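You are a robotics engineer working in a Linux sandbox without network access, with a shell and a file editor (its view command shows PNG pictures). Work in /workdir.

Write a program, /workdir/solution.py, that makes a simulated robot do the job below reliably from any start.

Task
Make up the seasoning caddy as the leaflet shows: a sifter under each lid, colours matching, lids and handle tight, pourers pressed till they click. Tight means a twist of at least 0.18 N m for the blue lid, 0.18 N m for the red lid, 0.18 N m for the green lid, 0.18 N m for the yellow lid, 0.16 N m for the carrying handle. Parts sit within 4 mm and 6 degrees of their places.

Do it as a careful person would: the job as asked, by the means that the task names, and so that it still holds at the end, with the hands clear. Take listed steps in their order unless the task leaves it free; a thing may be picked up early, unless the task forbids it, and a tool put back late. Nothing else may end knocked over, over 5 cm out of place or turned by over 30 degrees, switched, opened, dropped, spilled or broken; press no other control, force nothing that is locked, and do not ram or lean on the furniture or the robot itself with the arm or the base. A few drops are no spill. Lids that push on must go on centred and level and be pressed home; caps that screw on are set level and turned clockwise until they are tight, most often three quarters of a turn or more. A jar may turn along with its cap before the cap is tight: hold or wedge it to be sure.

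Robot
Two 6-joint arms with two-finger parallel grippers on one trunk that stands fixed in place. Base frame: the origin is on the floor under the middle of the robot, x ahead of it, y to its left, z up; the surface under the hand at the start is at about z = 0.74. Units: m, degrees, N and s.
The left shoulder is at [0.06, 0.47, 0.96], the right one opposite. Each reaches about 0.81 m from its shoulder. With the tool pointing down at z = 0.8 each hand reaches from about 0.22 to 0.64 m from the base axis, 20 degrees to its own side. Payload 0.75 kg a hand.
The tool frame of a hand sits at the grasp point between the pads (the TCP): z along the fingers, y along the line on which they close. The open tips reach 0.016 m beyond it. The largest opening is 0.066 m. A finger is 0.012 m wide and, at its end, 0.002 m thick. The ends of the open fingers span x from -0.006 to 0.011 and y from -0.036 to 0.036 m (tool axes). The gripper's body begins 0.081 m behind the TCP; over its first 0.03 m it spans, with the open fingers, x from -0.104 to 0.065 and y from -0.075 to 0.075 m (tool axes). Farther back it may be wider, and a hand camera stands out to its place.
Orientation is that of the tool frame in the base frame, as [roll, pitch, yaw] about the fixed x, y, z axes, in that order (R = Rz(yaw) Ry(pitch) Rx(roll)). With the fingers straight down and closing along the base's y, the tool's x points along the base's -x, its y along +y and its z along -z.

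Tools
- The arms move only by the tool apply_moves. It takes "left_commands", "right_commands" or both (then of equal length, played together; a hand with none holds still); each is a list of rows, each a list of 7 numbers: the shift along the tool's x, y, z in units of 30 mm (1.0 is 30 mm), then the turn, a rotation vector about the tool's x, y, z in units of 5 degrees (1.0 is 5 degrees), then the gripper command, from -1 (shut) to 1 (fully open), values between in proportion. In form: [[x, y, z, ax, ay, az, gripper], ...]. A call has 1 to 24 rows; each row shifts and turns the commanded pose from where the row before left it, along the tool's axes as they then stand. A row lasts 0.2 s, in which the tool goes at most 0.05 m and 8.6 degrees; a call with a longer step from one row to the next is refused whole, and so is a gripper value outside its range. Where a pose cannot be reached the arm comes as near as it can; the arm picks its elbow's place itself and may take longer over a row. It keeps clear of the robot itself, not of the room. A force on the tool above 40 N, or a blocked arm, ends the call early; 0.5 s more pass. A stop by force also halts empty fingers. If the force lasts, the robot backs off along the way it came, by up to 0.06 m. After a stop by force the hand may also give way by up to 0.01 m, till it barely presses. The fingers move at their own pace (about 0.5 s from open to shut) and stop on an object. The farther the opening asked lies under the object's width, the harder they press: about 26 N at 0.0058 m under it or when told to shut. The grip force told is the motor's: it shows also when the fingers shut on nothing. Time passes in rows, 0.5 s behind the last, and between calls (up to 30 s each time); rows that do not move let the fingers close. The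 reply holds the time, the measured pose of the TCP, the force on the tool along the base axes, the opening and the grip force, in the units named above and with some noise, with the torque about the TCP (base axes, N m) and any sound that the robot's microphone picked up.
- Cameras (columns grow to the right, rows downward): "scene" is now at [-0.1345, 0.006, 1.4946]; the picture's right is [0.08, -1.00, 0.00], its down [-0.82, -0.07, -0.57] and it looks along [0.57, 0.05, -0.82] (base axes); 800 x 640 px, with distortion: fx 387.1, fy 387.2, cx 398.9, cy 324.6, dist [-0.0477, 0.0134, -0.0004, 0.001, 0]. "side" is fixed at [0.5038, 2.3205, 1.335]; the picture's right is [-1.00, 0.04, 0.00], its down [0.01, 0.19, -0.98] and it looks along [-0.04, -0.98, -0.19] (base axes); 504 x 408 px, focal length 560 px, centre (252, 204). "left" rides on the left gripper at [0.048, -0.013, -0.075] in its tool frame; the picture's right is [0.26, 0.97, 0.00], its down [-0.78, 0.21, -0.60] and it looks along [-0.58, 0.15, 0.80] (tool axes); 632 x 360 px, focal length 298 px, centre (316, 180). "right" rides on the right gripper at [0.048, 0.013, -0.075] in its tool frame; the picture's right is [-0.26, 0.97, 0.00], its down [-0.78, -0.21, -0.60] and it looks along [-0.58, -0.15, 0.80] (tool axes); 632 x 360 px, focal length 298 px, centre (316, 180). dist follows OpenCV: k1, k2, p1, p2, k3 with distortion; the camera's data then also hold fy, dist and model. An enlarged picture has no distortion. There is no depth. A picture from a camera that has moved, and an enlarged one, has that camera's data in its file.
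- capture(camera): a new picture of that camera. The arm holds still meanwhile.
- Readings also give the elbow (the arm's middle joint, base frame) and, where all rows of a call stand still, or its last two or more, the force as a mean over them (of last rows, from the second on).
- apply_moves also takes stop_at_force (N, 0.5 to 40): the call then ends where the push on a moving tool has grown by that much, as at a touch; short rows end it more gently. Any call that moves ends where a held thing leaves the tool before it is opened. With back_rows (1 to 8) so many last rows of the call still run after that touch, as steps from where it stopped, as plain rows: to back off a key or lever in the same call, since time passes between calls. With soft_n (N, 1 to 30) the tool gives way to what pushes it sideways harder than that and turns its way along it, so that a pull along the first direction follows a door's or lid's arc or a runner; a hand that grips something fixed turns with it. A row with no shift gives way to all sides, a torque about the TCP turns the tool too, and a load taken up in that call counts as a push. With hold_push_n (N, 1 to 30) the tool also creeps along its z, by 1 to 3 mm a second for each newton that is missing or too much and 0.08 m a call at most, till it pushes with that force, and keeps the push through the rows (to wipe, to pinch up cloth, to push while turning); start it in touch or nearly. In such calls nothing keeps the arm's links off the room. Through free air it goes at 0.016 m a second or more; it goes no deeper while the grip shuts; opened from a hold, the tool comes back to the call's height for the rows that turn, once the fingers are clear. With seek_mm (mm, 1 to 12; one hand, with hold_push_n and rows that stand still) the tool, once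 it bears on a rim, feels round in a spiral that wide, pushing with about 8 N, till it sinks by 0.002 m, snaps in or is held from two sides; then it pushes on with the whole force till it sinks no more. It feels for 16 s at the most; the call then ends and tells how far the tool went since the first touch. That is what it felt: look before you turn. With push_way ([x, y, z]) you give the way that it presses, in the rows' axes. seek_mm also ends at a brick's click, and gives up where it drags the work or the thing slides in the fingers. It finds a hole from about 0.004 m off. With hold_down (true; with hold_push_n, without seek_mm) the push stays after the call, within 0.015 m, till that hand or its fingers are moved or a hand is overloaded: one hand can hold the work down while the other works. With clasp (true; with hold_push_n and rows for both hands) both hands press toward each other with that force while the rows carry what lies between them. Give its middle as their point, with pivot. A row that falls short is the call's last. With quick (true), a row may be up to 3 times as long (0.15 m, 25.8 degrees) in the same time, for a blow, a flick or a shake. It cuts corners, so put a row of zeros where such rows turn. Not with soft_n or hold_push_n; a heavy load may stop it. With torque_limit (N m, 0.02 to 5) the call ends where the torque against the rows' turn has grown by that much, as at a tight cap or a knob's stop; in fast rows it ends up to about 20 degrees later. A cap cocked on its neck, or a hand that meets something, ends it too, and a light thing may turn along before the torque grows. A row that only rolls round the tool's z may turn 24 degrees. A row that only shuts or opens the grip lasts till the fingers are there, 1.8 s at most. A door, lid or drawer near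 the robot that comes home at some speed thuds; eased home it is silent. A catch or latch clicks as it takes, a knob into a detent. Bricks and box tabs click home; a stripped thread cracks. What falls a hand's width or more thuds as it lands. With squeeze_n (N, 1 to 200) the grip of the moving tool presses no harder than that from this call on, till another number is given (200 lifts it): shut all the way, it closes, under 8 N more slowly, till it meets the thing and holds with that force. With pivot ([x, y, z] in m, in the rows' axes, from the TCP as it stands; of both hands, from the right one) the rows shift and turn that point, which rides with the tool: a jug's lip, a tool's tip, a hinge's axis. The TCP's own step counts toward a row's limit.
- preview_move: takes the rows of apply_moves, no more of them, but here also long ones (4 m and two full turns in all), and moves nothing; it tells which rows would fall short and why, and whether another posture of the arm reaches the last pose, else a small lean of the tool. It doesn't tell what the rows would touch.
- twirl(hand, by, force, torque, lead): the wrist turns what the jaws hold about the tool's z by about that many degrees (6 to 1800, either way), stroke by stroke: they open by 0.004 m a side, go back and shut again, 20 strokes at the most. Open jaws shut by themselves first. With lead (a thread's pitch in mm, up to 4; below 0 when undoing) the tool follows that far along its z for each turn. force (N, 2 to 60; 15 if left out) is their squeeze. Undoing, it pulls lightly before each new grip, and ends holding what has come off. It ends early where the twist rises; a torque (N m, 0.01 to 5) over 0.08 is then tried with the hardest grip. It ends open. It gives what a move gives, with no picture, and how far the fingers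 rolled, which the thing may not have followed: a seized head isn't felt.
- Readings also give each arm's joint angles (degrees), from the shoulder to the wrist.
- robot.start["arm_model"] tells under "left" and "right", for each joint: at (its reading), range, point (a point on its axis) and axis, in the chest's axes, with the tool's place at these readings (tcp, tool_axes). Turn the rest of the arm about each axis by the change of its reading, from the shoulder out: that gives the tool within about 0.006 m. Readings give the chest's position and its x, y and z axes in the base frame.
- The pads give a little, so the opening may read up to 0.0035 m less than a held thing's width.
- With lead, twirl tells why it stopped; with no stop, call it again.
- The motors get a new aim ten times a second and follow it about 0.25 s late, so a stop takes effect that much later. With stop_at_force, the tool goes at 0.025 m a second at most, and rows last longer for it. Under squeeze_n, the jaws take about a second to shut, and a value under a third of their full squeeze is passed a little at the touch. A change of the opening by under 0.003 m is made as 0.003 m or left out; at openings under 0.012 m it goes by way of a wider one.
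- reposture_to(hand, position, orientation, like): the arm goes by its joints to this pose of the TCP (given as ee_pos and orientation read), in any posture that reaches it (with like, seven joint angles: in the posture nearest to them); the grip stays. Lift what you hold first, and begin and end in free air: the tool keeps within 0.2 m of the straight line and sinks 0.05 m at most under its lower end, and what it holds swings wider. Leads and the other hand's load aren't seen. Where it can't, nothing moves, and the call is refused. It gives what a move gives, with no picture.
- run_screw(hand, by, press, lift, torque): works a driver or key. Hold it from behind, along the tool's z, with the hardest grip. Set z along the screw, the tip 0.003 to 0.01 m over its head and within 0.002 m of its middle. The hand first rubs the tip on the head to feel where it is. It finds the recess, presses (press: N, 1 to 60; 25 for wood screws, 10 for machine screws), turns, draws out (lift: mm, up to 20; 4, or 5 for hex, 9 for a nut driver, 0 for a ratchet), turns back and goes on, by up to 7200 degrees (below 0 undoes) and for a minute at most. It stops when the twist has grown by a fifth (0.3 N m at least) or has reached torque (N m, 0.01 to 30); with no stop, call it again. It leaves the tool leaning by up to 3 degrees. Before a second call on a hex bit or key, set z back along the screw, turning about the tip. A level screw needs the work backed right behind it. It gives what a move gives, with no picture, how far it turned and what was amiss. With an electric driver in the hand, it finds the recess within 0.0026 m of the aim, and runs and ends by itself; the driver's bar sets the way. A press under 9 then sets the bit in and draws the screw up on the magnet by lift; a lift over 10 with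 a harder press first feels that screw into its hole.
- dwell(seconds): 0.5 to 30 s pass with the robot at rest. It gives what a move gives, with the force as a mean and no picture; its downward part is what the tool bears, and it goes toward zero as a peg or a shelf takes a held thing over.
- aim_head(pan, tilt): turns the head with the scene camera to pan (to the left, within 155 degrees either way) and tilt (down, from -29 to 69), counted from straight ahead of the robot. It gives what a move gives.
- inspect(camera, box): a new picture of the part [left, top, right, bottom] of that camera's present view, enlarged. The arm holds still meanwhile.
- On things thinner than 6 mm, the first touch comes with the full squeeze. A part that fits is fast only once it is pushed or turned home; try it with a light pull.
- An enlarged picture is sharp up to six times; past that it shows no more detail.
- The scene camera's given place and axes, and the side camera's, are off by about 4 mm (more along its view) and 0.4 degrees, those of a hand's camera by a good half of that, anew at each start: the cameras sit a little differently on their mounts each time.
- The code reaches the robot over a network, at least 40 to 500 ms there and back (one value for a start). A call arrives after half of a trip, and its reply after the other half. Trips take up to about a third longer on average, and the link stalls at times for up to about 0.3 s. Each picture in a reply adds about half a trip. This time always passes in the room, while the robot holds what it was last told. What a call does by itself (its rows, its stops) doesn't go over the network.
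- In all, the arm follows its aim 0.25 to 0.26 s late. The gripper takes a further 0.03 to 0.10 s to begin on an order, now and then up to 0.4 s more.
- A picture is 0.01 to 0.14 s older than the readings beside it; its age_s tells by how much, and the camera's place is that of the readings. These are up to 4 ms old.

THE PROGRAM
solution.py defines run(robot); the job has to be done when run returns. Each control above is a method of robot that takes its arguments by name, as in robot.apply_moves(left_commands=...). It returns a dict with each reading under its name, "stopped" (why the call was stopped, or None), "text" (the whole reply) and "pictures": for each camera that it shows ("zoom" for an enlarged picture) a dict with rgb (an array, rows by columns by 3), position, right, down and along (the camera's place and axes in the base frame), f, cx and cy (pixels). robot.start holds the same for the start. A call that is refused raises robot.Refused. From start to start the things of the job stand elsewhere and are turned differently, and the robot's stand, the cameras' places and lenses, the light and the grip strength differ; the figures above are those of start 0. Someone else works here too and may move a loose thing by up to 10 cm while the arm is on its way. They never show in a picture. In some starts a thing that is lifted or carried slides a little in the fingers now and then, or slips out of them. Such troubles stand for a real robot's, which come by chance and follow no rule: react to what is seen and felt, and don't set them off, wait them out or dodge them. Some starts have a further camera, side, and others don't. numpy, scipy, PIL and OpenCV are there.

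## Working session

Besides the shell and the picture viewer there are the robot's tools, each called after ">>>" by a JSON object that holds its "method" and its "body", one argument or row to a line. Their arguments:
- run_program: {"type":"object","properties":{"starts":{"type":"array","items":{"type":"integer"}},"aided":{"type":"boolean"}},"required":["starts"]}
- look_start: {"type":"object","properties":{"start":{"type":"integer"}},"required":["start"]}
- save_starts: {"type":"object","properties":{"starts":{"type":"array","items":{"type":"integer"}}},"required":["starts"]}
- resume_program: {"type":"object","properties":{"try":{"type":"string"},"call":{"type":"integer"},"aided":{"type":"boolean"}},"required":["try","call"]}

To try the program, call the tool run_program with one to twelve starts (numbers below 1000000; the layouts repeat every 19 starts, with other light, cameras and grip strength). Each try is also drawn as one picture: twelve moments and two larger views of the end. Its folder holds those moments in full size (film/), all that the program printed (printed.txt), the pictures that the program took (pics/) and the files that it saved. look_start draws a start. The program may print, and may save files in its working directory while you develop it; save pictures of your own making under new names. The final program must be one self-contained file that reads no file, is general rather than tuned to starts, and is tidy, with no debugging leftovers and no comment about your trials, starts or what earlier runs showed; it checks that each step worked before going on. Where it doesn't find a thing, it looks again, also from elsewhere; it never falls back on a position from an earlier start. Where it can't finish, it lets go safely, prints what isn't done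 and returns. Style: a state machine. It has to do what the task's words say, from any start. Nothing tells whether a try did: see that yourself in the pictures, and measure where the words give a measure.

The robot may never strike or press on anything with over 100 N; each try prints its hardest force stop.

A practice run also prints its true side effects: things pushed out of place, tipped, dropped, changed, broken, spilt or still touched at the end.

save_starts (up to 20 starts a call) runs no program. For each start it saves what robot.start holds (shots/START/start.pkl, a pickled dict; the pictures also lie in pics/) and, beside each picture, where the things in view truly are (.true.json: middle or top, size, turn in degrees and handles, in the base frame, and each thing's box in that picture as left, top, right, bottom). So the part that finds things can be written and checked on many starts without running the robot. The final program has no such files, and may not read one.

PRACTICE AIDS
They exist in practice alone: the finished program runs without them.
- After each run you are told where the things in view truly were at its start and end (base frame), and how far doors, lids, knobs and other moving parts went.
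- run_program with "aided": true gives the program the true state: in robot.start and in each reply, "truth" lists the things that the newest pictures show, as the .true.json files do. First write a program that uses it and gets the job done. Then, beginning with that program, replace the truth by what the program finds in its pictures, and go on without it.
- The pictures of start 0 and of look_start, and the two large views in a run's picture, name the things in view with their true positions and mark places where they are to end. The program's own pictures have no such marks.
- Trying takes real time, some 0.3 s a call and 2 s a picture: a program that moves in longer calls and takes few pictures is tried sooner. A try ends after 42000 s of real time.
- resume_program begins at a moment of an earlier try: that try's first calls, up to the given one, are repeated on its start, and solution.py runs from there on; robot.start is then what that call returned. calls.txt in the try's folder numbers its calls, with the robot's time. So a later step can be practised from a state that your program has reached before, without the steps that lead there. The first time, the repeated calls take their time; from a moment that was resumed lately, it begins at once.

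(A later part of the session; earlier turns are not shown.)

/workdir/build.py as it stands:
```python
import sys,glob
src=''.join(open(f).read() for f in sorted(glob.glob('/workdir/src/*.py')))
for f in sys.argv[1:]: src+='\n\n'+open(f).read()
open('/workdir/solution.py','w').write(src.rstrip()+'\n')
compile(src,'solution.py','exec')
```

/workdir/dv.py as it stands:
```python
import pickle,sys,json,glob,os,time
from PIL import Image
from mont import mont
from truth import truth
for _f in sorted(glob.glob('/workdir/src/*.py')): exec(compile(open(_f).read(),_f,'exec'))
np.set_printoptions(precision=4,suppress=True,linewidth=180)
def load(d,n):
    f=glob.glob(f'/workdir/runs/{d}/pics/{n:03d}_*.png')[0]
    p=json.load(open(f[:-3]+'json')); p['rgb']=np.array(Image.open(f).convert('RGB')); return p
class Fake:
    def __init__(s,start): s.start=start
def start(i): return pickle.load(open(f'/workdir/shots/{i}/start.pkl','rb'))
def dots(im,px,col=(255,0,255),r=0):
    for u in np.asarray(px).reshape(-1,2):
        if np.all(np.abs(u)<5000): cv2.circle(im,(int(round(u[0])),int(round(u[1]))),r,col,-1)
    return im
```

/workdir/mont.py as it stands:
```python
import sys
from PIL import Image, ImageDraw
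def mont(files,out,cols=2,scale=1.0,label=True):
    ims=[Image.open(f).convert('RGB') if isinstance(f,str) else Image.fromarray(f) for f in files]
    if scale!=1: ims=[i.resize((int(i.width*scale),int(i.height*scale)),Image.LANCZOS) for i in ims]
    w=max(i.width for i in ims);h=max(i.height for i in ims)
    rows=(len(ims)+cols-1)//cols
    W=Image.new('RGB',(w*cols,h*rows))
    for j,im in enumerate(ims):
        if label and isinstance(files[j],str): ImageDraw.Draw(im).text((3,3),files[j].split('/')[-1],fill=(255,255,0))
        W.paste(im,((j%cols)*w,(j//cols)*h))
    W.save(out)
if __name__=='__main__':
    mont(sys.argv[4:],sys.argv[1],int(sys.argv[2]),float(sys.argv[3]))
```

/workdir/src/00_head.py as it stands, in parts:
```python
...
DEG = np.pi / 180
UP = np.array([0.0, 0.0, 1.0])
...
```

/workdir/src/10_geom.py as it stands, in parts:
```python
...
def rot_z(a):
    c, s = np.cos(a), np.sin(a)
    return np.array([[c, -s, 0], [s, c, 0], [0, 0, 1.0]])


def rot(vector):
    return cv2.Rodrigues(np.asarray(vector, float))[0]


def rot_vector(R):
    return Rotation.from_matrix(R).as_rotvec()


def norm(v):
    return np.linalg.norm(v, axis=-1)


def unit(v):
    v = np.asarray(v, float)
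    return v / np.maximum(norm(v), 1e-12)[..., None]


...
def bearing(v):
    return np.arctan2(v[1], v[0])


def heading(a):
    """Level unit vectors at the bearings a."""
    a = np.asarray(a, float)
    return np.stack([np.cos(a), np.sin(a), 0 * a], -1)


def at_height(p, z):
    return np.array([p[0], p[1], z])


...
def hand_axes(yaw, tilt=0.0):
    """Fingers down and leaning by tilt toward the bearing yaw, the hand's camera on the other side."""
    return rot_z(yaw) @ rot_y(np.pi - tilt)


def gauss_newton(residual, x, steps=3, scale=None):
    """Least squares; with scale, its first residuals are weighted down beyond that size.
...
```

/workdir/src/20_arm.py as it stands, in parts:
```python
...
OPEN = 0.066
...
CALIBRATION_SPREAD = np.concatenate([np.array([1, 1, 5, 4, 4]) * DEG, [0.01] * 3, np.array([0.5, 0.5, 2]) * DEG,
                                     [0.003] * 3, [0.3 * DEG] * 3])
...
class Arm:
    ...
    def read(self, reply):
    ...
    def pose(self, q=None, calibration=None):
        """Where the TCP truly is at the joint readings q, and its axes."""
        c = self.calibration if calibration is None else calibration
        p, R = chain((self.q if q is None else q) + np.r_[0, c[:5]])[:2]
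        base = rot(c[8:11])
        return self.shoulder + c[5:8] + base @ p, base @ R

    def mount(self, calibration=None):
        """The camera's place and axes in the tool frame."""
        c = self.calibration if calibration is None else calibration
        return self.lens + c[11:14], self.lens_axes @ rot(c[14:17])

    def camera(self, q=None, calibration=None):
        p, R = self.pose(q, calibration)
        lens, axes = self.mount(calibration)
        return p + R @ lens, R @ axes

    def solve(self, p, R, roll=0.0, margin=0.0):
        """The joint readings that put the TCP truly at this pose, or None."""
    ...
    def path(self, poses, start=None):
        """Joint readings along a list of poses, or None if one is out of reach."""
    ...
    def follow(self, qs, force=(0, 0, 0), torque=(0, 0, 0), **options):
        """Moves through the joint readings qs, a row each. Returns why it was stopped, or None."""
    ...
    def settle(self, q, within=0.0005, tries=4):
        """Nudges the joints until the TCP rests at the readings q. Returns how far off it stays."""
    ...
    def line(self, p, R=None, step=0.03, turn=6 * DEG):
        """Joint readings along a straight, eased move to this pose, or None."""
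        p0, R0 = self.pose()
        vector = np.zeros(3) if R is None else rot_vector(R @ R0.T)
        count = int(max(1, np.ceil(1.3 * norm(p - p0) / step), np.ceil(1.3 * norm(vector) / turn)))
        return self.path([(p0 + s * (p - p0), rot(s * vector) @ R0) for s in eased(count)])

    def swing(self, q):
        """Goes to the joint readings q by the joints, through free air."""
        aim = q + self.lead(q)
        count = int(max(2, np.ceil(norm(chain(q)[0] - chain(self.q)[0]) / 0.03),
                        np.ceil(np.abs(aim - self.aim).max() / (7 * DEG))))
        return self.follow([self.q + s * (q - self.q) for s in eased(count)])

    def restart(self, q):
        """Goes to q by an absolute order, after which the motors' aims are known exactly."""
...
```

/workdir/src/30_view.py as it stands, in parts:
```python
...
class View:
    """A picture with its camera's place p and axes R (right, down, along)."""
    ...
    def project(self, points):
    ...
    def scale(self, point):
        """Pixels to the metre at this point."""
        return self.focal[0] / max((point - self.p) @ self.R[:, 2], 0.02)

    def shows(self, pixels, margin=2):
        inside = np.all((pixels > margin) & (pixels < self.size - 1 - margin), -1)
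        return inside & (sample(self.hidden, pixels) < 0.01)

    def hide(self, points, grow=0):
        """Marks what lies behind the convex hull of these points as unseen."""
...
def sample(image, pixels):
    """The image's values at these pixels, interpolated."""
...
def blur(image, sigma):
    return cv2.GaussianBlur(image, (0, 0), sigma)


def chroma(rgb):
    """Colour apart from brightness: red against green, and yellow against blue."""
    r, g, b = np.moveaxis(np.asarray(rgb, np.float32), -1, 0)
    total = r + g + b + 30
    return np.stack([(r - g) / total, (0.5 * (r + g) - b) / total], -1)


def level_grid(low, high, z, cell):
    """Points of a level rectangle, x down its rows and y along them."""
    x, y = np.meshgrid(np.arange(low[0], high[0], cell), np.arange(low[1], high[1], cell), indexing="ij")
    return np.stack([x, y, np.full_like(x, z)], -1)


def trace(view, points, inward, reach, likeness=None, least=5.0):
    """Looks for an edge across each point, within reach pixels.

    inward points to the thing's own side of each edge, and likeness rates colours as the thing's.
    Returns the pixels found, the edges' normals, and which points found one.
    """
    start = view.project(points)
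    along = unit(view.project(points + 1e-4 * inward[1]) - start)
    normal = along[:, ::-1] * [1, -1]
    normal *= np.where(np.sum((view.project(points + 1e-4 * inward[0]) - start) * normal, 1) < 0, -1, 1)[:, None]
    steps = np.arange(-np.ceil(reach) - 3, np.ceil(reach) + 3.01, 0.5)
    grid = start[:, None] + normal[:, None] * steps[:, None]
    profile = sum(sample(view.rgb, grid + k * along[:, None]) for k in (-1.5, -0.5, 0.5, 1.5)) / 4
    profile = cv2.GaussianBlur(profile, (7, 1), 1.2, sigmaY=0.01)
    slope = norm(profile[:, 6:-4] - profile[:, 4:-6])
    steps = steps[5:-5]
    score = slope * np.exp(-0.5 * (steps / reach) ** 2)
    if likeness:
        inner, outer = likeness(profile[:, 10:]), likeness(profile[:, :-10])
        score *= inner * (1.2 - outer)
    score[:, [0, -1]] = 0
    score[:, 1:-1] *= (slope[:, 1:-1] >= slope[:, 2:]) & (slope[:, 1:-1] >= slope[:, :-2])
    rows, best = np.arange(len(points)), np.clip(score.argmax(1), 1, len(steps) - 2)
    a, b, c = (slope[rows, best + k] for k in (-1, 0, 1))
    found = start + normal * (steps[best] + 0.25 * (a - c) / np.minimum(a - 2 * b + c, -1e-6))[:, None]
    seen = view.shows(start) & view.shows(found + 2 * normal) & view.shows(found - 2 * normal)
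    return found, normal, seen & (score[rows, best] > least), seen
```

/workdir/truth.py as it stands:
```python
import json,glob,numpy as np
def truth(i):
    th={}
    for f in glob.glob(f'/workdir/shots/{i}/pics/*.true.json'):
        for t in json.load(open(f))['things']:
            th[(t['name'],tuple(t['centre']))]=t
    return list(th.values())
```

View /workdir/tmp/a.png

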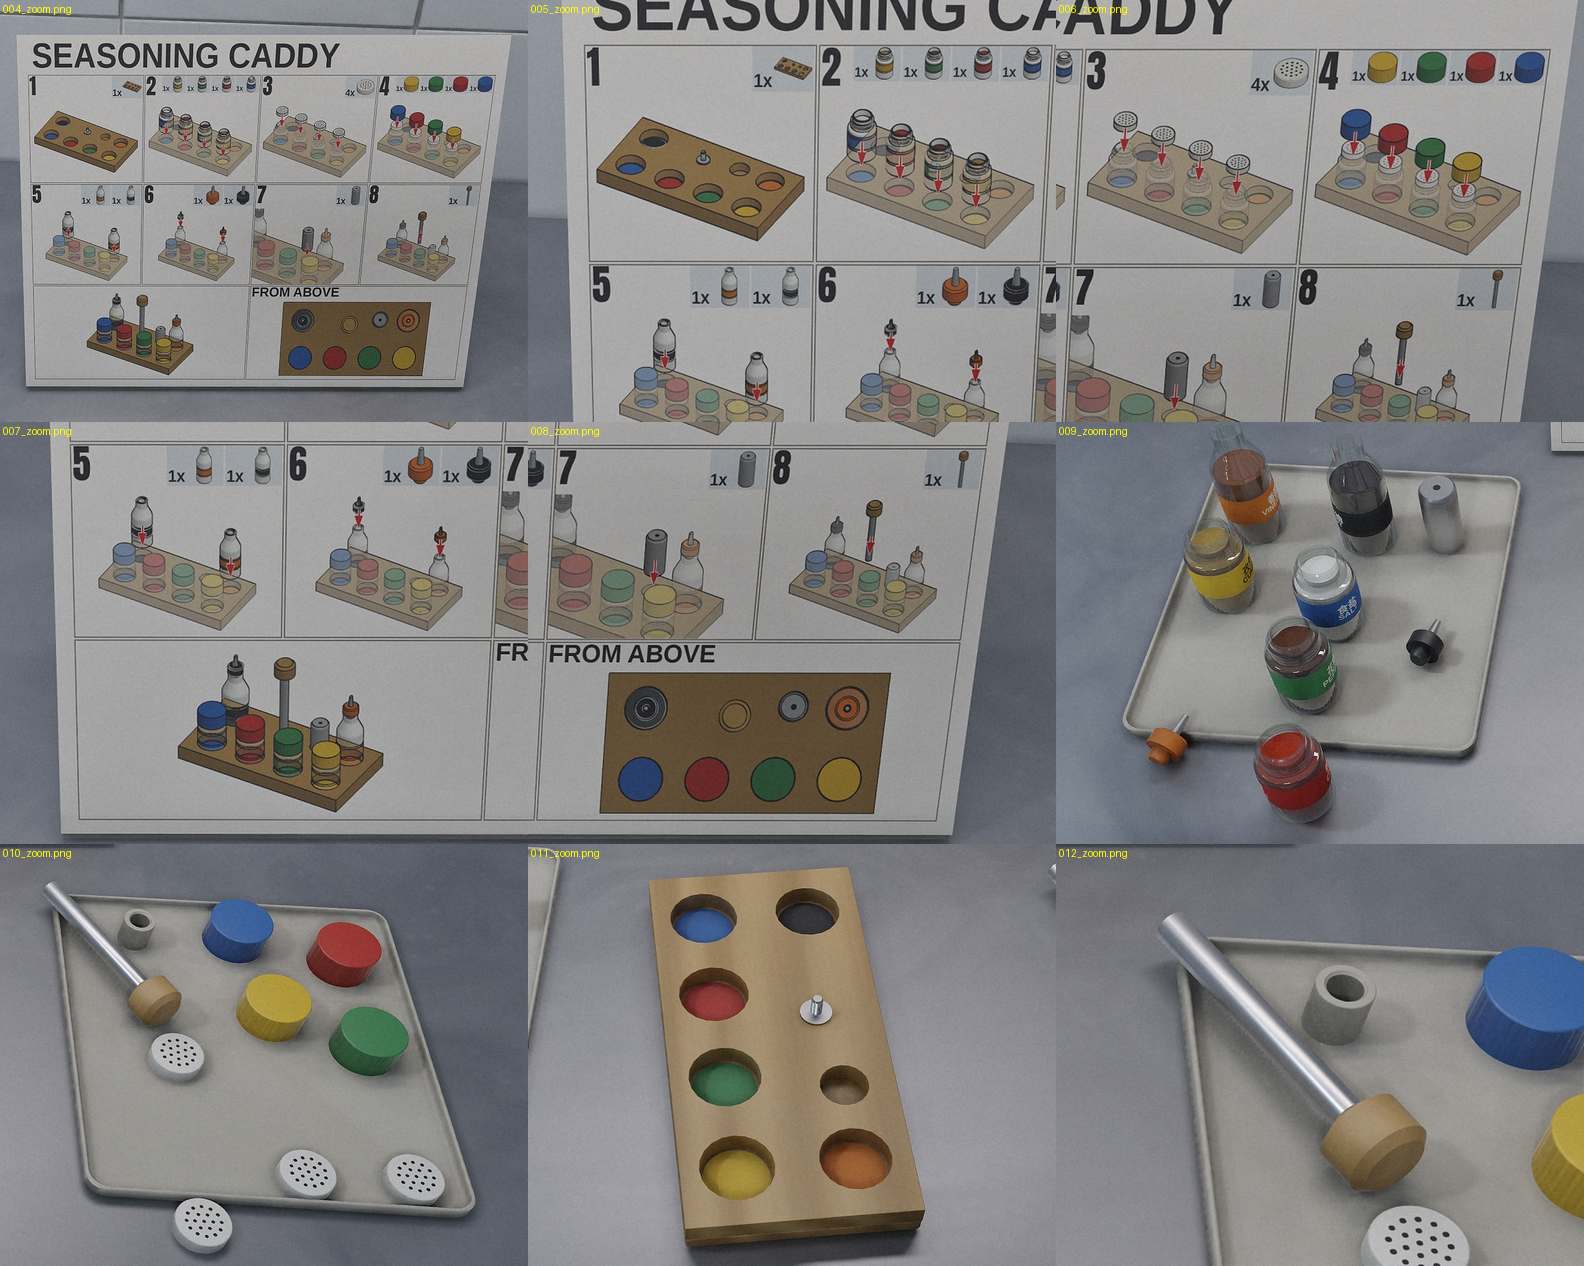

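```bash
cd /workdir; cat > tmp/t.py <<'E'
import sys; sys.path.insert(0,'/workdir')
from dv import *
ims=[]
for i in range(19):
    T=truth(i); c=[t for t in T if 'caddy' in t['name']][0]; s=start(i)
    v=View(s['pictures']['scene'])
    G=level_grid((0.15,-0.6),(0.8,0.72),0.745,0.0025)[::-1,::-1]
    im=sample(v.raw,v.project(G)); ims.append(np.ascontiguousarray(im))
    M=rot_z(c['yaw']*DEG); P=np.array([[x,y,0] for x in(-.072,0,.072) for y in(-.06,-.03,0,.06)])@M.T+[*c['centre'][:2],.765]
    col=np.median(sample(v.rgb,v.project(P)),0)
    print(i,c['centre'],c['yaw'],np.array(s['chest position']),col,chroma(col),np.median(v.rgb.reshape(-1,3),0))
W=np.vstack([np.hstack((ims+[ims[0]*0]*2)[k:k+3]) for k in range(0,21,3)]); Image.fromarray(W).save('tmp/a.png')
E
python3 tmp/t.py; cat exp/e3.py | head -60
```

```text
0 [0.448, -0.01, 0.761] -170.0 [-0.0001  0.0002  0.96  ] [164.3672 142.7236 112.8486] [0.0481 0.0904] [ 97. 102. 111.]
1 [0.452, 0.16, 0.761] -177.0 [-0.0001 -0.0001  0.9599] [164.5273 138.9375 102.1172] [0.0587 0.1139] [97. 97. 97.]
2 [0.433, 0.011, 0.761] -126.0 [-0.     -0.      0.9601] [167.3281 149.6328 116.5352] [0.0382 0.0905] [112. 117. 117.]
3 [0.44, 0.164, 0.761] 173.0 [-0.0001 -0.      0.9599] [173.6582 150.0488 121.5703] [0.0497 0.0848] [120. 120. 122.]
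4 [0.447, 0.159, 0.761] -161.0 [-0.    0.    0.96] [178.4312 159.4614 126.0352] [0.0384 0.0869] [106. 111. 116.]
5 [0.468, 0.01, 0.761] -83.0 [0.0001 0.0002 0.9601] [165.9531 143.6875 113.4863] [0.0491 0.0912] [91. 93. 99.]
6 [0.492, 0.094, 0.761] 162.0 [ 0.0001 -0.0001  0.9601] [165.9824 151.3145 126.3691] [0.031  0.0681] [124. 134. 143.]
7 [0.496, 0.026, 0.761] 75.0 [-0.0002 -0.0001  0.9599] [124.8311 103.915   73.8486] [0.0629 0.1218] [102. 104. 107.]
8 [0.424, -0.03, 0.761] -107.0 [-0.0001  0.      0.9599] [178.6982 149.0063 107.5098] [0.0638 0.1211] [123. 121. 121.]
9 [0.508, -0.017, 0.761] 170.0 [-0.0001 -0.0002  0.96  ] [146.4316 127.0645  97.5312] [0.0483 0.0978] [110. 114. 117.]
10 [0.447, 0.119, 0.761] -13.0 [ 0.0001 -0.0001  0.9598] [156.043  138.9531 105.6094] [0.0397 0.0973] [102. 106. 111.]
11 [0.43, 0.138, 0.761] 77.0 [-0.      0.      0.9602] [157.1377 133.7188 103.5234] [0.0552 0.0987] [117. 119. 121.]
12 [0.503, 0.072, 0.761] -36.0 [-0.0001 -0.0001  0.9598] [165.9136 143.125  112.2754] [0.0505 0.0936] [115. 114. 113.]
13 [0.448, -0.03, 0.761] 41.0 [ 0.0002 -0.0001  0.9601] [151.4609 134.7056 100.582 ] [0.0402 0.102 ] [124. 129. 129.]
14 [0.486, 0.068, 0.761] -90.0 [ 0.0001 -0.      0.9601] [150.7988 159.6562 137.1489] [-0.0185  0.0379] [118. 147. 163.]
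15 [0.494, 0.171, 0.761] 8.0 [-0.    0.    0.96] [156.3638 137.9106 104.0933] [0.0431 0.1005] [109. 113. 112.]
16 [0.531, 0.006, 0.761] -88.0 [-0.0001  0.      0.96  ] [172.25   155.9531 122.2461] [0.0339 0.0871] [ 99. 106. 110.]
17 [0.457, -0.03, 0.761] -89.0 [-0.     -0.0001  0.9599] [149.9858 127.7559  91.333 ] [0.0557 0.1191] [116. 118. 119.]
18 [0.446, 0.024, 0.761] -49.0 [-0.      0.      0.9599] [163.2539 147.9253 124.5688] [0.0329 0.0666] [123. 128. 134.]
import pickle
def rows_to(p0,R0,p1,R1,g,step=.03,rot=6):
    d=Rot.from_matrix(R0.T@R1).as_rotvec(); n=int(max(1,np.ceil(np.linalg.norm(p1-p0)/step),np.ceil(np.degrees(np.linalg.norm(d))/rot)))
    out=[];R=R0
    for k in range(n):
        out.append([*(R.T@(p1-p0)/n/.03),*(np.degrees(d)/n/5),g]); R=R@Rot.from_rotvec(d/n).as_matrix()
    return [[float(x) for x in r] for r in out]
def run(robot):
    c=[t for t in robot.start['truth'] if 'caddy' in t['name']][0]
    W=np.array(c['centre'])+rz(np.radians(c['yaw']))@[-.108,-.038,0]
    h='left'
    robot.reposture_to(hand='right',position=[0.25,-0.62,1.05],orientation=[180,0,160])
    R=down(np.radians(-40)); p=W+[0,0,.1]
    robot.reposture_to(hand=h,position=p.tolist(),orientation=rpy(R))
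    robot.apply_moves(left_commands=[[0,0,0,0,0,0,-1]])
    for d in ([0,0,-.078],[-.04,0,0],[-.04,0,0],[-.04,0,0],[-.04,0,0],[0,0,.1]):
        r=robot.apply_moves(left_commands=rows_to(p,R,p+d,R,-1,.005)); p=p+d
        print(p,r['left_ee_pos'],r['left_force'],r['stopped'],robot.capture(camera='scene')['truth'][0])
```

View /workdir/tmp/a.png

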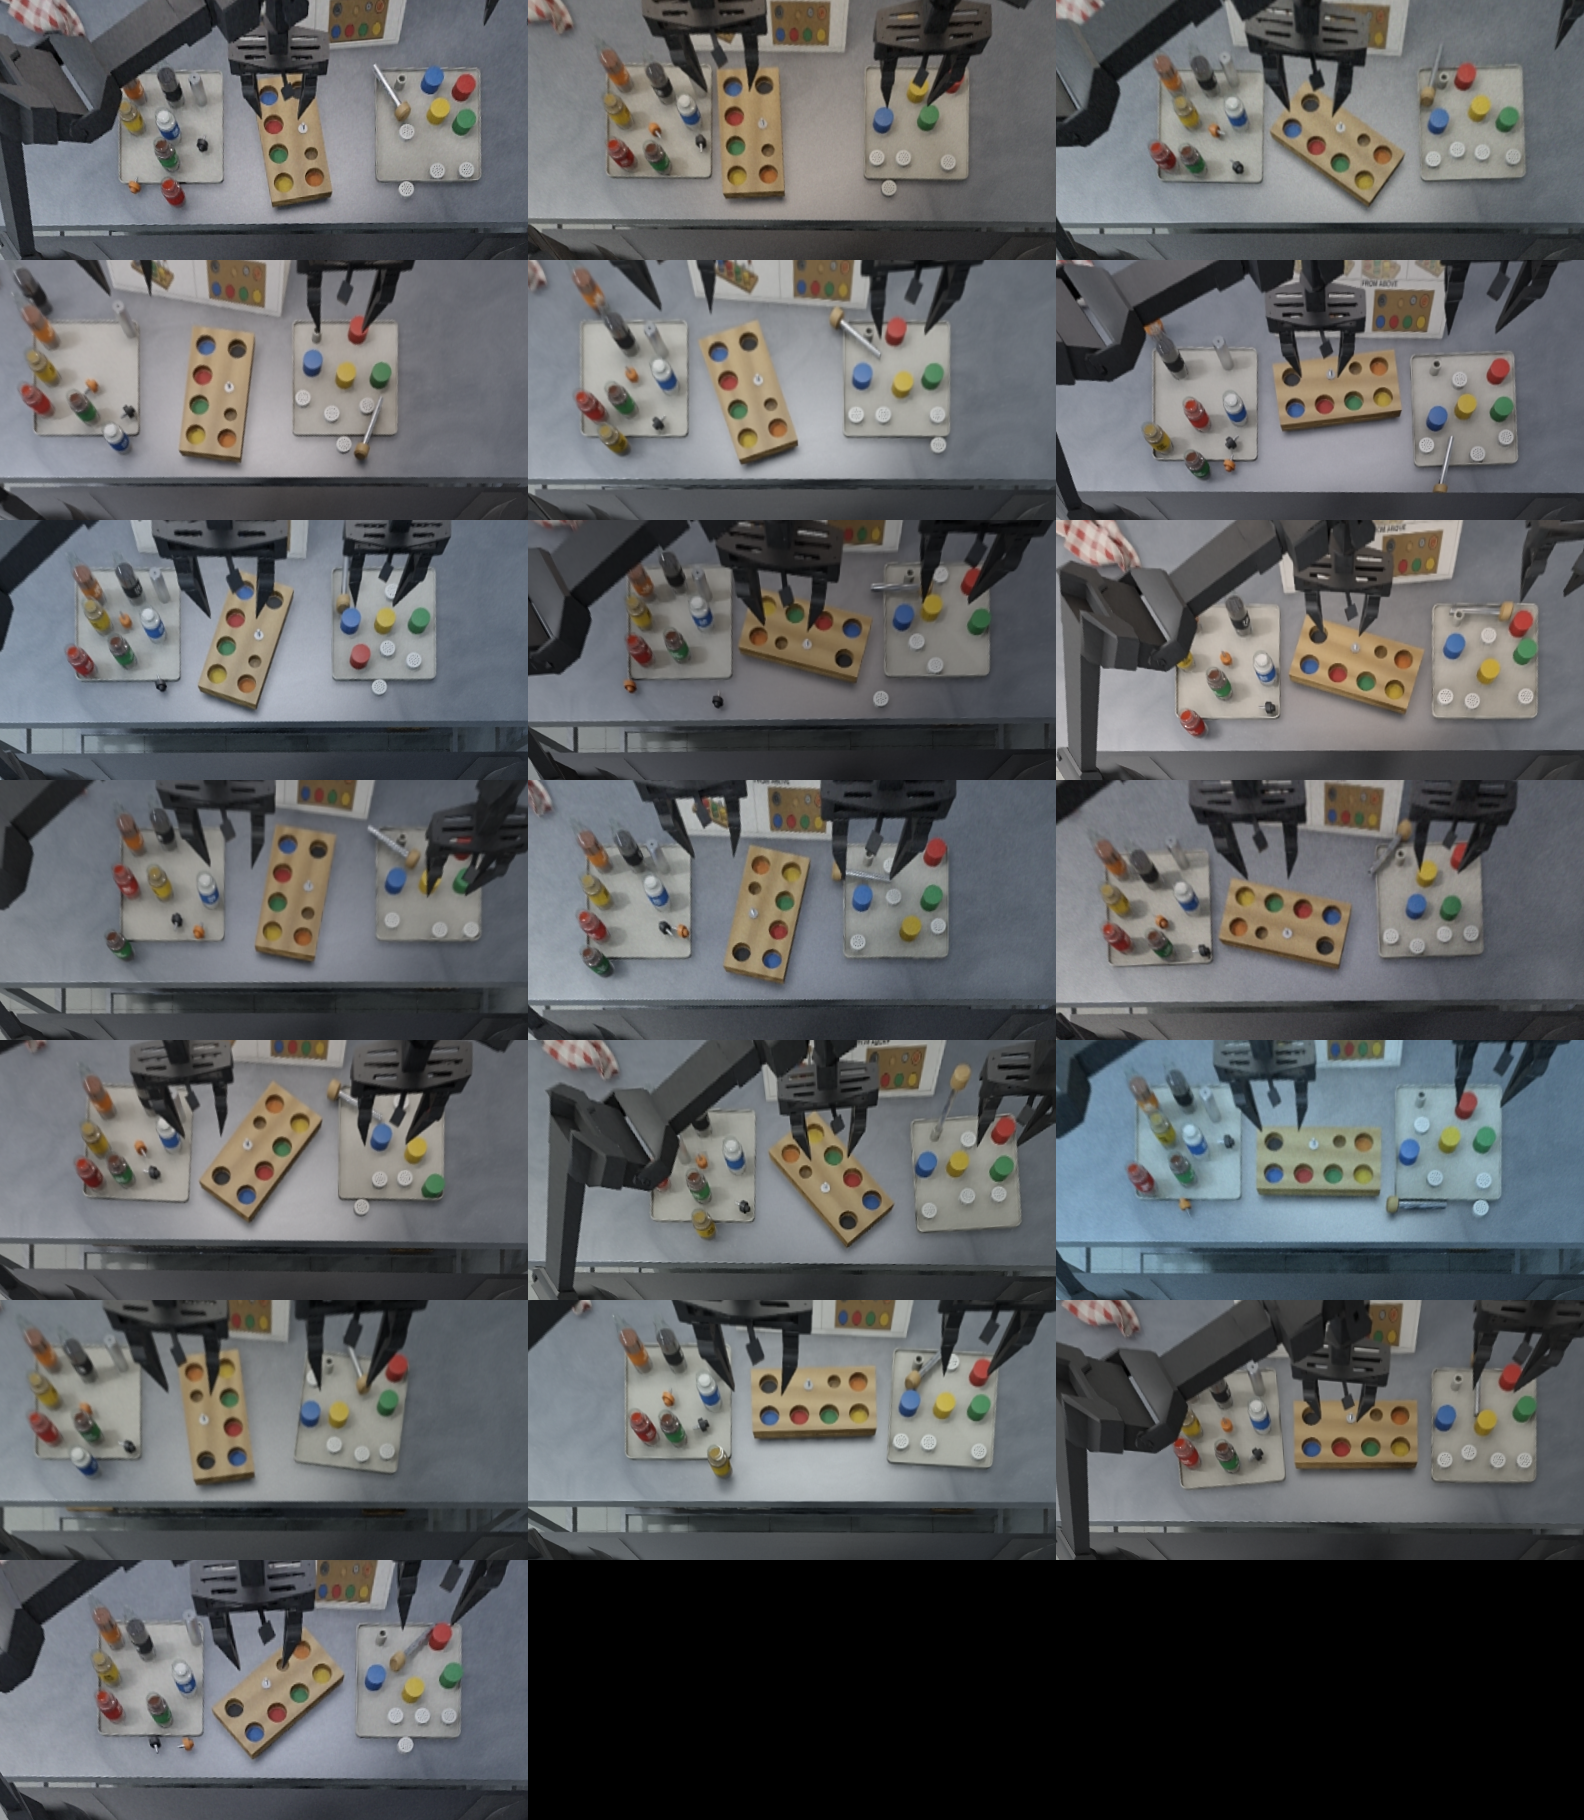

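```bash
cd /workdir; python3 - <<'E'
s=open('src/30_view.py').read()
i=s.index('def trace(')
s=s[:i]+'''def trace(view, points, inward, along, reach, likeness=None, least=5.0):
    """Looks for an edge across each point, within reach pixels.

    The edges run along `along`, inward points to the thing's own side, and likeness rates colours as the thing's.
    Returns the pixels found, the edges' normals, which points found an edge and which were in sight.
    """
    start = view.project(points)
    tangent = unit(view.project(points + 1e-4 * along) - start)
    normal = tangent[:, ::-1] * [1, -1]
    normal *= np.where(np.sum((view.project(points + 1e-4 * inward) - start) * normal, 1) < 0, -1, 1)[:, None]
    steps = np.arange(-np.ceil(reach) - 3, np.ceil(reach) + 3.01, 0.5)
    grid = start[:, None] + normal[:, None] * steps[:, None]
    profile = sum(sample(view.rgb, grid + k * tangent[:, None]) for k in (-1.5, -0.5, 0.5, 1.5)) / 4
    profile = cv2.GaussianBlur(profile, (7, 1), 1.2, sigmaY=0.01)
    slope = norm(profile[:, 6:-4] - profile[:, 4:-6])
    steps = steps[5:-5]
    score = slope * np.exp(-0.5 * (steps / reach) ** 2)
    if likeness:
        score *= likeness(profile[:, 10:], profile[:, :-10])
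    score[:, [0, -1]] = 0
    score[:, 1:-1] *= (slope[:, 1:-1] >= slope[:, 2:]) & (slope[:, 1:-1] >= slope[:, :-2])
    rows, best = np.arange(len(points)), np.clip(score.argmax(1), 1, len(steps) - 2)
    a, b, c = (slope[rows, best + k] for k in (-1, 0, 1))
    shift = np.clip(0.25 * (a - c) / np.minimum(a - 2 * b + c, -1e-6), -0.25, 0.25)
    found = start + normal * (steps[best] + shift)[:, None]
    seen = view.shows(start) & view.shows(found + 2 * normal) & view.shows(found - 2 * normal)
    return found, normal, seen & (score[rows, best] > least), seen


def misfit(view, points, found, normal):
    """How many pixels each point lies off the edge that was found for it."""
    return np.sum((view.project(points) - found) * normal, 1)
'''
open('src/30_view.py','w').write(s)
E
cat > src/40_caddy.py <<'E'


# ---------------------------------------------------------------- the caddy

TOP = 0.765
WELL_DEPTH = 0.015
CADDY_HALF = np.array([0.15, 0.075])
WELLS = {"blue": (-0.108, -0.038, 0.0242), "red": (-0.036, -0.038, 0.0242), "green": (0.036, -0.038, 0.0242),
         "yellow": (0.108, -0.038, 0.0242), "black": (-0.108, 0.038, 0.0232), "orange": (0.108, 0.038, 0.0232),
         "steel": (0.05, 0.04, 0.0162)}
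STUD = (-0.012, 0.030)
WOOD = np.array([165.0, 143.0, 111.0])
TABLE_GREY = np.array([112.0, 115.0, 120.0])


def woodness(rgb):
    off = (chroma(rgb) - chroma(WOOD)) / np.float32([0.035, 0.04])
    return np.exp(-0.5 * np.sum(off * off, -1) ** 1.5)


def caddy_edges():
    """Points on the edges of the caddy's top, in its own frame, and the way to the wood from each."""
    ring = heading(np.linspace(0, 2 * np.pi, 36, endpoint=False))
    points = [np.array([x, y, 0]) + r * ring for x, y, r in WELLS.values()]
    inward = [ring] * len(WELLS)
    for side, (half, depth) in zip(heading(np.arange(4) * np.pi / 2), [CADDY_HALF[::-1], CADDY_HALF] * 2):
        run = np.arange(0.005 - half, half - 0.004, 0.005)
        points.append(depth * side + np.outer(run, np.cross(UP, side)))
        inward.append(np.tile(-side, (len(run), 1)))
    return np.vstack(points), np.vstack(inward)


class Caddy:
    """Where the caddy stands: the middle of its top and its turn."""

    EDGES, INWARD = caddy_edges()

    def __init__(self, x, y, yaw):
        self.state = np.array([x, y, yaw], float)
        self.p, self.yaw, self.R = np.array([x, y, TOP]), yaw, rot_z(yaw)

    def at(self, x, y, z=0.0):
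        return self.p + self.R @ [x, y, z]

    def place(self, points):
        return self.p + points @ self.R.T

    def well(self, colour):
        """The middle of a well's floor."""
        return self.at(*WELLS[colour][:2], -WELL_DEPTH)

    def trace(self, view, reach):
        """The caddy's edge points that the view shows, with the pixels and normals found, and their share."""
        inward = self.INWARD @ self.R.T
        found, normal, good, seen = trace(view, self.place(self.EDGES), inward, np.cross(inward, UP), reach,
                                          lambda inner, outer: woodness(inner), 3.0)
        return self.EDGES[good], found[good], normal[good], max(seen.sum(), 60)

    def colour(self, view):
        """The colour of its wood in the raw picture."""
        pixels = view.project(self.place(self.EDGES + 0.005 * self.INWARD))
        return np.median(sample(view.raw, pixels[view.shows(pixels)]), 0)


def search_caddy(view, around, reach, yaws):
    """The pose at which the caddy's pattern best matches the wood in a view, and how well (0 to 1)."""
    cell, half = 0.004, 44
    span = reach + half * cell
    grid = level_grid(around[:2] - span, around[:2] + span, TOP, cell)
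    pixels = view.project(grid)
    smooth = blur(view.rgb, max(0.7, 0.3 * cell * view.scale(at_height(around, TOP))))
    image = np.float32((2 * woodness(sample(smooth, pixels)) - 1) * view.shows(pixels))
    offsets = level_grid([-half * cell] * 2, [(half + 0.5) * cell] * 2, 0, cell)
    best = (-1.0, None)
    for yaw in yaws:
        local = (offsets @ rot_z(yaw))[..., :2]
        outside = np.max(np.abs(local) - CADDY_HALF, -1)
        in_well = np.any([norm(local - [x, y]) < r for x, y, r in WELLS.values()], 0)
        pattern = np.float32(np.where(in_well, -1.0, np.where(outside < 0, 1.0, -0.5 * (outside < 0.02))))
        scores = cv2.matchTemplate(image, pattern, cv2.TM_CCORR) / np.abs(pattern).sum()
        i, j = np.unravel_index(scores.argmax(), scores.shape)
        if scores[i, j] > best[0]:
            best = (scores[i, j], Caddy(*grid[i + half, j + half, :2], yaw))
    return best[1], best[0]


def fit_caddy(views, caddy, reaches=(0.004, 0.002, 0.001)):
    """The caddy's pose from its edges in views whose places are known, and the share of edges that fit."""
    for reach in reaches:
        traces = [caddy.trace(view, max(2.0, reach * view.scale(caddy.p))) for view in views]
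        start = caddy.state

        def residual(x):
            moved = Caddy(*x)
            return (np.concatenate([misfit(v, moved.place(t[0]), *t[1:3]) for v, t in zip(views, traces)]),
                    (x - start) / [0.01, 0.01, 0.1])
        caddy = Caddy(*gauss_newton(residual, start, 2, max(0.5, 0.2 * reach * views[0].scale(caddy.p)))[0])
    return caddy, np.sum(np.abs(residual(caddy.state)[0]) < 1.2) / sum(t[3] for t in traces)


def register(view, caddy, reaches=(0.008, 0.006, 0.004, 0.002, 0.001, 0.001)):
    """Moves a view's camera till it sees the caddy where that stands. Returns it, its edges and their share."""
    first = view
    x = np.zeros(6)
    for reach in reaches:
        pixels = max(2.0, reach * view.scale(caddy.p))
        local, found, normal, seen = caddy.trace(view, pixels)

        def residual(x):
            return misfit(first.moved(x, caddy.p), caddy.place(local), found, normal), x / ([0.1] * 3 + [0.03] * 3)
        x = gauss_newton(residual, x, 2, max(0.4, pixels / 6))[0]
        view = first.moved(x, caddy.p)
    good = np.abs(residual(x)[0]) < 0.9
    return view, (caddy.place(local[good]), found[good], normal[good]), good.sum() / seen
E
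cat > tmp/t.py <<'E'
import sys; sys.path.insert(0,'/workdir')
from dv import *
for i in (3,5,7,9,14,15):
    L=pickle.load(open(f'runs/007_start{i}/log.pkl','rb'))
    c=[t for t in truth(i) if 'caddy' in t['name']][0]
    v=View(L[0]); G=level_grid((0.32,-0.6),(0.65,0.7),0.74,0.01); gain=TABLE_GREY/np.median(sample(v.raw,v.project(G)).reshape(-1,3),0)
    v=View(L[0],gain=gain); t0=time.time()
    cad,sc=search_caddy(v,np.array([.47,.07]),0.25,np.arange(0,360,3)*DEG); t1=time.time()
    gain2=WOOD/cad.colour(v)
    z=View(L[2],gain=gain2); cad2,sh=fit_caddy([z],cad,(0.008,0.006,0.004,0.002)); t2=time.time()
    z2,e,sh2=register(z,cad2); t3=time.time()
    print(i,c['centre'],c['yaw'],cad2.p,round(cad2.yaw/DEG,1),'%.2f %.2f %.2f'%(sc,sh,sh2),gain,gain2,rot_vector(z2.R@z.R.T)/DEG,z2.p-z.p,misfit(z2,*e).std().round(2),'%.2f %.2f %.2f'%(t1-t0,t2-t1,t3-t2))
im=dots(z.raw.copy(),e[1],r=1); Image.fromarray(im).save('tmp/a.png')
E
python3 tmp/t.py
```

```text
3 [0.44, 0.164, 0.761] 173.0 [0.454  0.1712 0.765 ] 173.3 0.03 0.69 1.00 [0.7724 0.8099 0.9231] [0.994  0.9931 0.9652] [0.0891 0.596  0.1149] [ 0.0104 -0.0015  0.0018] 0.14 0.29 0.03 0.02
5 [0.468, 0.01, 0.761] -83.0 [0.465  0.0165 0.765 ] 277.2 0.73 0.89 1.00 [0.875  0.8915 0.9231] [1.0577 1.0752 1.0571] [-0.3019 -0.1886 -0.2043] [-0.0056  0.006   0.0021] 0.17 0.29 0.02 0.02
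7 [0.496, 0.026, 0.761] 75.0 [0.5011 0.0266 0.765 ] 75.5 0.73 1.00 0.99 [1.0566 1.1058 1.2245] [1.3095 1.3491 1.4416] [0.2739 0.1406 0.1741] [ 0.0011 -0.0055  0.0024] 0.13 0.27 0.02 0.02
9 [0.508, -0.017, 0.761] 170.0 [ 0.5071 -0.0192  0.765 ] 170.0 0.77 1.00 1.00 [0.9492 0.9583 0.9756] [1.1702 1.1721 1.1746] [0.2051 0.2342 0.0654] [-0.0003 -0.0033  0.0067] 0.2 0.28 0.02 0.02
14 [0.486, 0.068, 0.761] -90.0 [0.4882 0.061  0.765 ] 269.4 0.66 0.59 1.00 [0.9256 0.777  0.75  ] [1.1301 0.9286 0.8473] [0.1933 0.1305 0.1168] [ 0.0079 -0.0035 -0.0065] 0.19 0.27 0.02 0.02
15 [0.494, 0.171, 0.761] 8.0 [0.4969 0.1761 0.765 ] 7.7 0.30 0.99 1.00 [0.8819 0.8915 1.0345] [1.1074 1.0916 1.099 ] [-0.4283  0.2752  0.0204] [0.0035 0.0053 0.0043] 0.21 0.27 0.02 0.02
```

View /workdir/tmp/a.png

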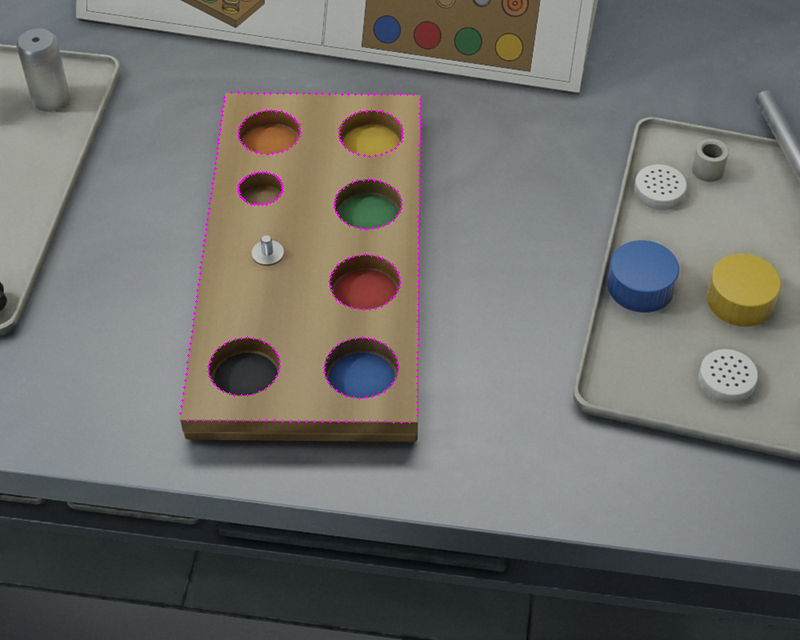

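```bash
cd /workdir; sed -i 's/^TABLE_GREY = .*$/ROOM_GREY = np.array([112.0, 115.0, 118.0])/' src/40_caddy.py
cat > src/50_hand.py <<'E'


# ---------------------------------------------------------------- hands

def box(xs, ys, zs, step=0.012):
    """Points that fill the faces of a box."""
    axes = [np.linspace(a, b, int(np.ceil((b - a) / step)) + 1) for a, b in (xs, ys, zs)]
    points = np.array(list(itertools.product(*axes)))
    return points[np.any((points == points.min(0)) | (points == points.max(0)), 1)]


# A finger's sections from its tip up: z, its extent along x, and its thickness.
FINGER = np.array([[0.016, -0.006, 0.006, 0.002], [-0.034, -0.02, 0.025, 0.022], [-0.081, -0.02, 0.025, 0.025]])
BODY = np.vstack([box((-0.025, 0.03), (-0.075, 0.075), (-0.2, -0.081)),
                  box((-0.104, -0.025), (-0.04, 0.04), (-0.13, -0.083)),
                  box((0.03, 0.066), (-0.035, 0.035), (-0.12, -0.068))])


def finger_points(opening, side):
    """Points on the edges of one finger, in the tool frame."""
    zs = np.arange(FINGER[0, 0], FINGER[-1, 0], -0.004)
    low, high, thick = (np.interp(-zs, -FINGER[:, 0], FINGER[:, k]) for k in (1, 2, 3))
    return np.vstack([np.stack([x, side * (opening / 2 + y), zs], 1)
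                      for x in (low, 0 * low, high) for y in (0 * thick, thick)])


def hand_points(opening):
    return np.vstack([finger_points(opening, 1), finger_points(opening, -1), BODY])


class Hand(Arm):
    """An arm with its camera."""

    def __init__(self, robot, name):
        super().__init__(robot, name)
        self.gain = None
        self.sightings = []
        self.rest = self.solve(np.array([0.22, -0.66 * self.side, 1.05]), hand_axes(-50 * DEG * self.side))

    def look(self):
        picture = self.robot.capture(camera=self.name)["pictures"][self.name]
        if self.gain is None:
            self.gain = ROOM_GREY / np.percentile(picture["rgb"].reshape(-1, 3), 60, axis=0)
        view = View(picture, self.camera(), self.gain)
        p, R = self.pose()
        for side in (1, -1):
            points = finger_points(self.width, side)
            view.hide(p + points[points[:, 2] > -0.045] @ R.T, 5)
        return view

    def sighting_poses(self, caddy, count):
        """Joint readings from which the camera sees the caddy, as unlike one another as can be."""
        random = np.random.default_rng(0)
        corners = caddy.place(np.array([[x, y, 0] for x in (-0.11, 0.11) for y in (-0.05, 0.05)]))
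        lens, axes = self.mount()
        body = hand_points(OPEN)[::7]
        toward = bearing(caddy.p - self.shoulder)
        options = []
        for _ in range(6000):
            way, tilt, roll = random.uniform([-1.5, -10 * DEG, -1.6], [1.5, 35 * DEG, 1.6])
            R = hand_axes(toward + way, tilt) @ rot_z(roll)
            sight = unit((R @ axes) @ [*random.uniform([-0.35, -0.25], [0.35, 0.1]), 1])
            p = caddy.p - random.uniform(0.24, 0.42) * sight - R @ lens
            points = p + body @ R.T
            if p[2] < 0.92 or p[2] > 1.08 or p[0] < 0.25 or points[:, 0].max() > caddy.p[0] + 0.08:
                continue
            q = self.solve(p, R, margin=8 * DEG)
            if q is not None and abs(q[3]) < 60 * DEG:
                def rays(c):
                    place, turn = self.camera(q, c)
                    return (unit(corners - place) @ turn).ravel()
                c = self.calibration
                options.append((q, np.stack([rays(c + step) - rays(c) for step in np.diag(CALIBRATION_SPREAD)], 1)))
                if len(options) == 120:
                    break
        info, chosen = 1e-6 * np.eye(len(CALIBRATION_SPREAD)), []
        for _ in range(min(count, len(options))):
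            q, J = options.pop(int(np.argmax([np.linalg.slogdet(info + J.T @ J)[1] for _, J in options])))
            info += J.T @ J
            chosen.append(q)
        tour = [self.q]
        while chosen:
            tour.append(chosen.pop(int(np.argmin([np.abs(q - tour[-1]).max() for q in chosen]))))
        return tour[1:]

    def sight(self, caddy):
        """Adds a view of the caddy, whose place is known, to the calibration. False if it is not made out."""
        view = self.look()
        for _ in range(1 if self.sightings else 2):
            seen, _ = search_caddy(view, caddy.p, 0.08, caddy.yaw + np.arange(-12, 13, 2) * DEG)
            if not self.sightings:
                self.gain = WOOD / seen.colour(view)
                view.rgb = view.raw * np.float32(self.gain)
        view = view.moved(np.r_[0, 0, caddy.yaw - seen.yaw, caddy.p - seen.p], seen.p)
        view, edges, share = register(view, caddy)
        if share < 0.6 or len(edges[0]) < 120:
            return False
        self.sightings.append((self.q, view, edges))
        self.refit()
        return True

    def refit(self):
        """Fits the calibration to all sightings. Returns the scatter that is left, in pixels."""
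        def residual(c):
            data = []
            for q, view, edges in self.sightings:
                view.p, view.R = self.camera(q, c)
                data.append(misfit(view, *edges))
            return np.concatenate(data), 3 * c / CALIBRATION_SPREAD
        self.calibration = gauss_newton(residual, self.calibration, 3)[0]
        return residual(self.calibration)[0].std()
E
cat > exp/base.py <<'E'
import pickle, time
from PIL import Image
np.set_printoptions(precision=4,suppress=True,linewidth=200)
def zoom(robot,scene,points):
    px=scene.project(points)
    return robot.inspect(camera='scene',box=[*np.maximum(px.min(0),0).tolist(),*np.minimum(px.max(0),scene.size).tolist()])['pictures']['zoom']
class W: pass
def setup(robot,names=('left','right'),count=8):
    w=W(); w.robot=robot
    w.hands={h:Hand(robot,h) for h in ('left','right')}
    for a in w.hands.values(): a.restart(a.rest)
    robot.aim_head(pan=8,tilt=50)
    pic=robot.capture(camera='scene')['pictures']['scene']
    v=View(pic,gain=ROOM_GREY/np.median(pic['rgb'].reshape(-1,3),0))
    cad,sc=search_caddy(v,np.array([.47,.07]),0.25,np.arange(0,360,3)*DEG)
    w.gain=WOOD/cad.colour(v)
    z=View(zoom(robot,v,cad.place(box((-.17,.17),(-.095,.095),(-.02,.02),1))),gain=w.gain)
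    cad,sh=fit_caddy([z],cad,(0.008,0.006,0.004,0.002))
    z2,e,sh2=register(z,cad)
    w.fix=np.r_[rot_vector(z2.R@z.R.T),z2.p-z.p]; w.scene_raw=v; w.caddy=cad
    print('caddy',cad.p,cad.yaw/DEG,sc,sh2)
    for h in names:
        a=w.hands[h]
        for q in a.sighting_poses(cad,count):
            a.swing(q); ok=a.sight(cad)
            if not ok: print('sight failed',q/DEG)
        print(h,len(a.sightings),'scatter %.2f'%a.refit(),a.calibration[:5]/DEG,a.calibration[5:8]*1e3,a.calibration[8:11]/DEG,a.calibration[11:14]*1e3,a.calibration[14:]/DEG)
        a.swing(a.rest)
    return w
def scene_zoom(w,points):
    z=View(zoom(w.robot,w.scene_raw,points),gain=w.gain)
    z.p=z.p+w.fix[3:]; z.R=rot(w.fix[:3])@z.R
    return z
def save(w,path):
    pickle.dump(dict(fix=w.fix,gain=w.gain,caddy=w.caddy.state,scene=w.scene_raw.__dict__,hands={h:dict(calibration=a.calibration,gain=a.gain,aim=a.aim,shoulder=a.shoulder,opening=a.opening) for h,a in w.hands.items()}),open(path,'wb'))
E
cat > exp/e5.py <<'E'
def run(robot):
    w=setup(robot); save(w,'state.pkl')
    cad=w.caddy
    rng=np.random.default_rng(1)
    for h,a in w.hands.items():
        b=bearing(cad.p-a.shoulder)
        for k in range(6):
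            p=a.shoulder+heading(b+rng.uniform(0,.5)*-a.side)*rng.uniform(.4,.56); p[2]=.92
            R=hand_axes(b+rng.uniform(-1,1),rng.uniform(0,.2))
            q=a.solve(p+[0,0,.04],R); a.swing(q); e0=(a.pose()[0]-p-[0,0,.04])*1e3
            qs=a.line(p,R); a.follow(qs); e1=(a.pose()[0]-p)*1e3; q1=a.q
            a.read(robot.dwell(seconds=0.5)); creep=(a.q-q1)/DEG
            es=[]
            for i in range(4):
                a.settle(qs[-1],1e-5,1); es.append(round(1e3*norm(a.pose()[0]-p),2))
            print(h[0],e0.round(1),e1.round(1),'creep',creep.round(2),es,((a.q-qs[-1])/DEG).round(2))
        a.swing(a.rest)
E
python3 build.py exp/base.py exp/e5.py
```

```text
(no output)
```

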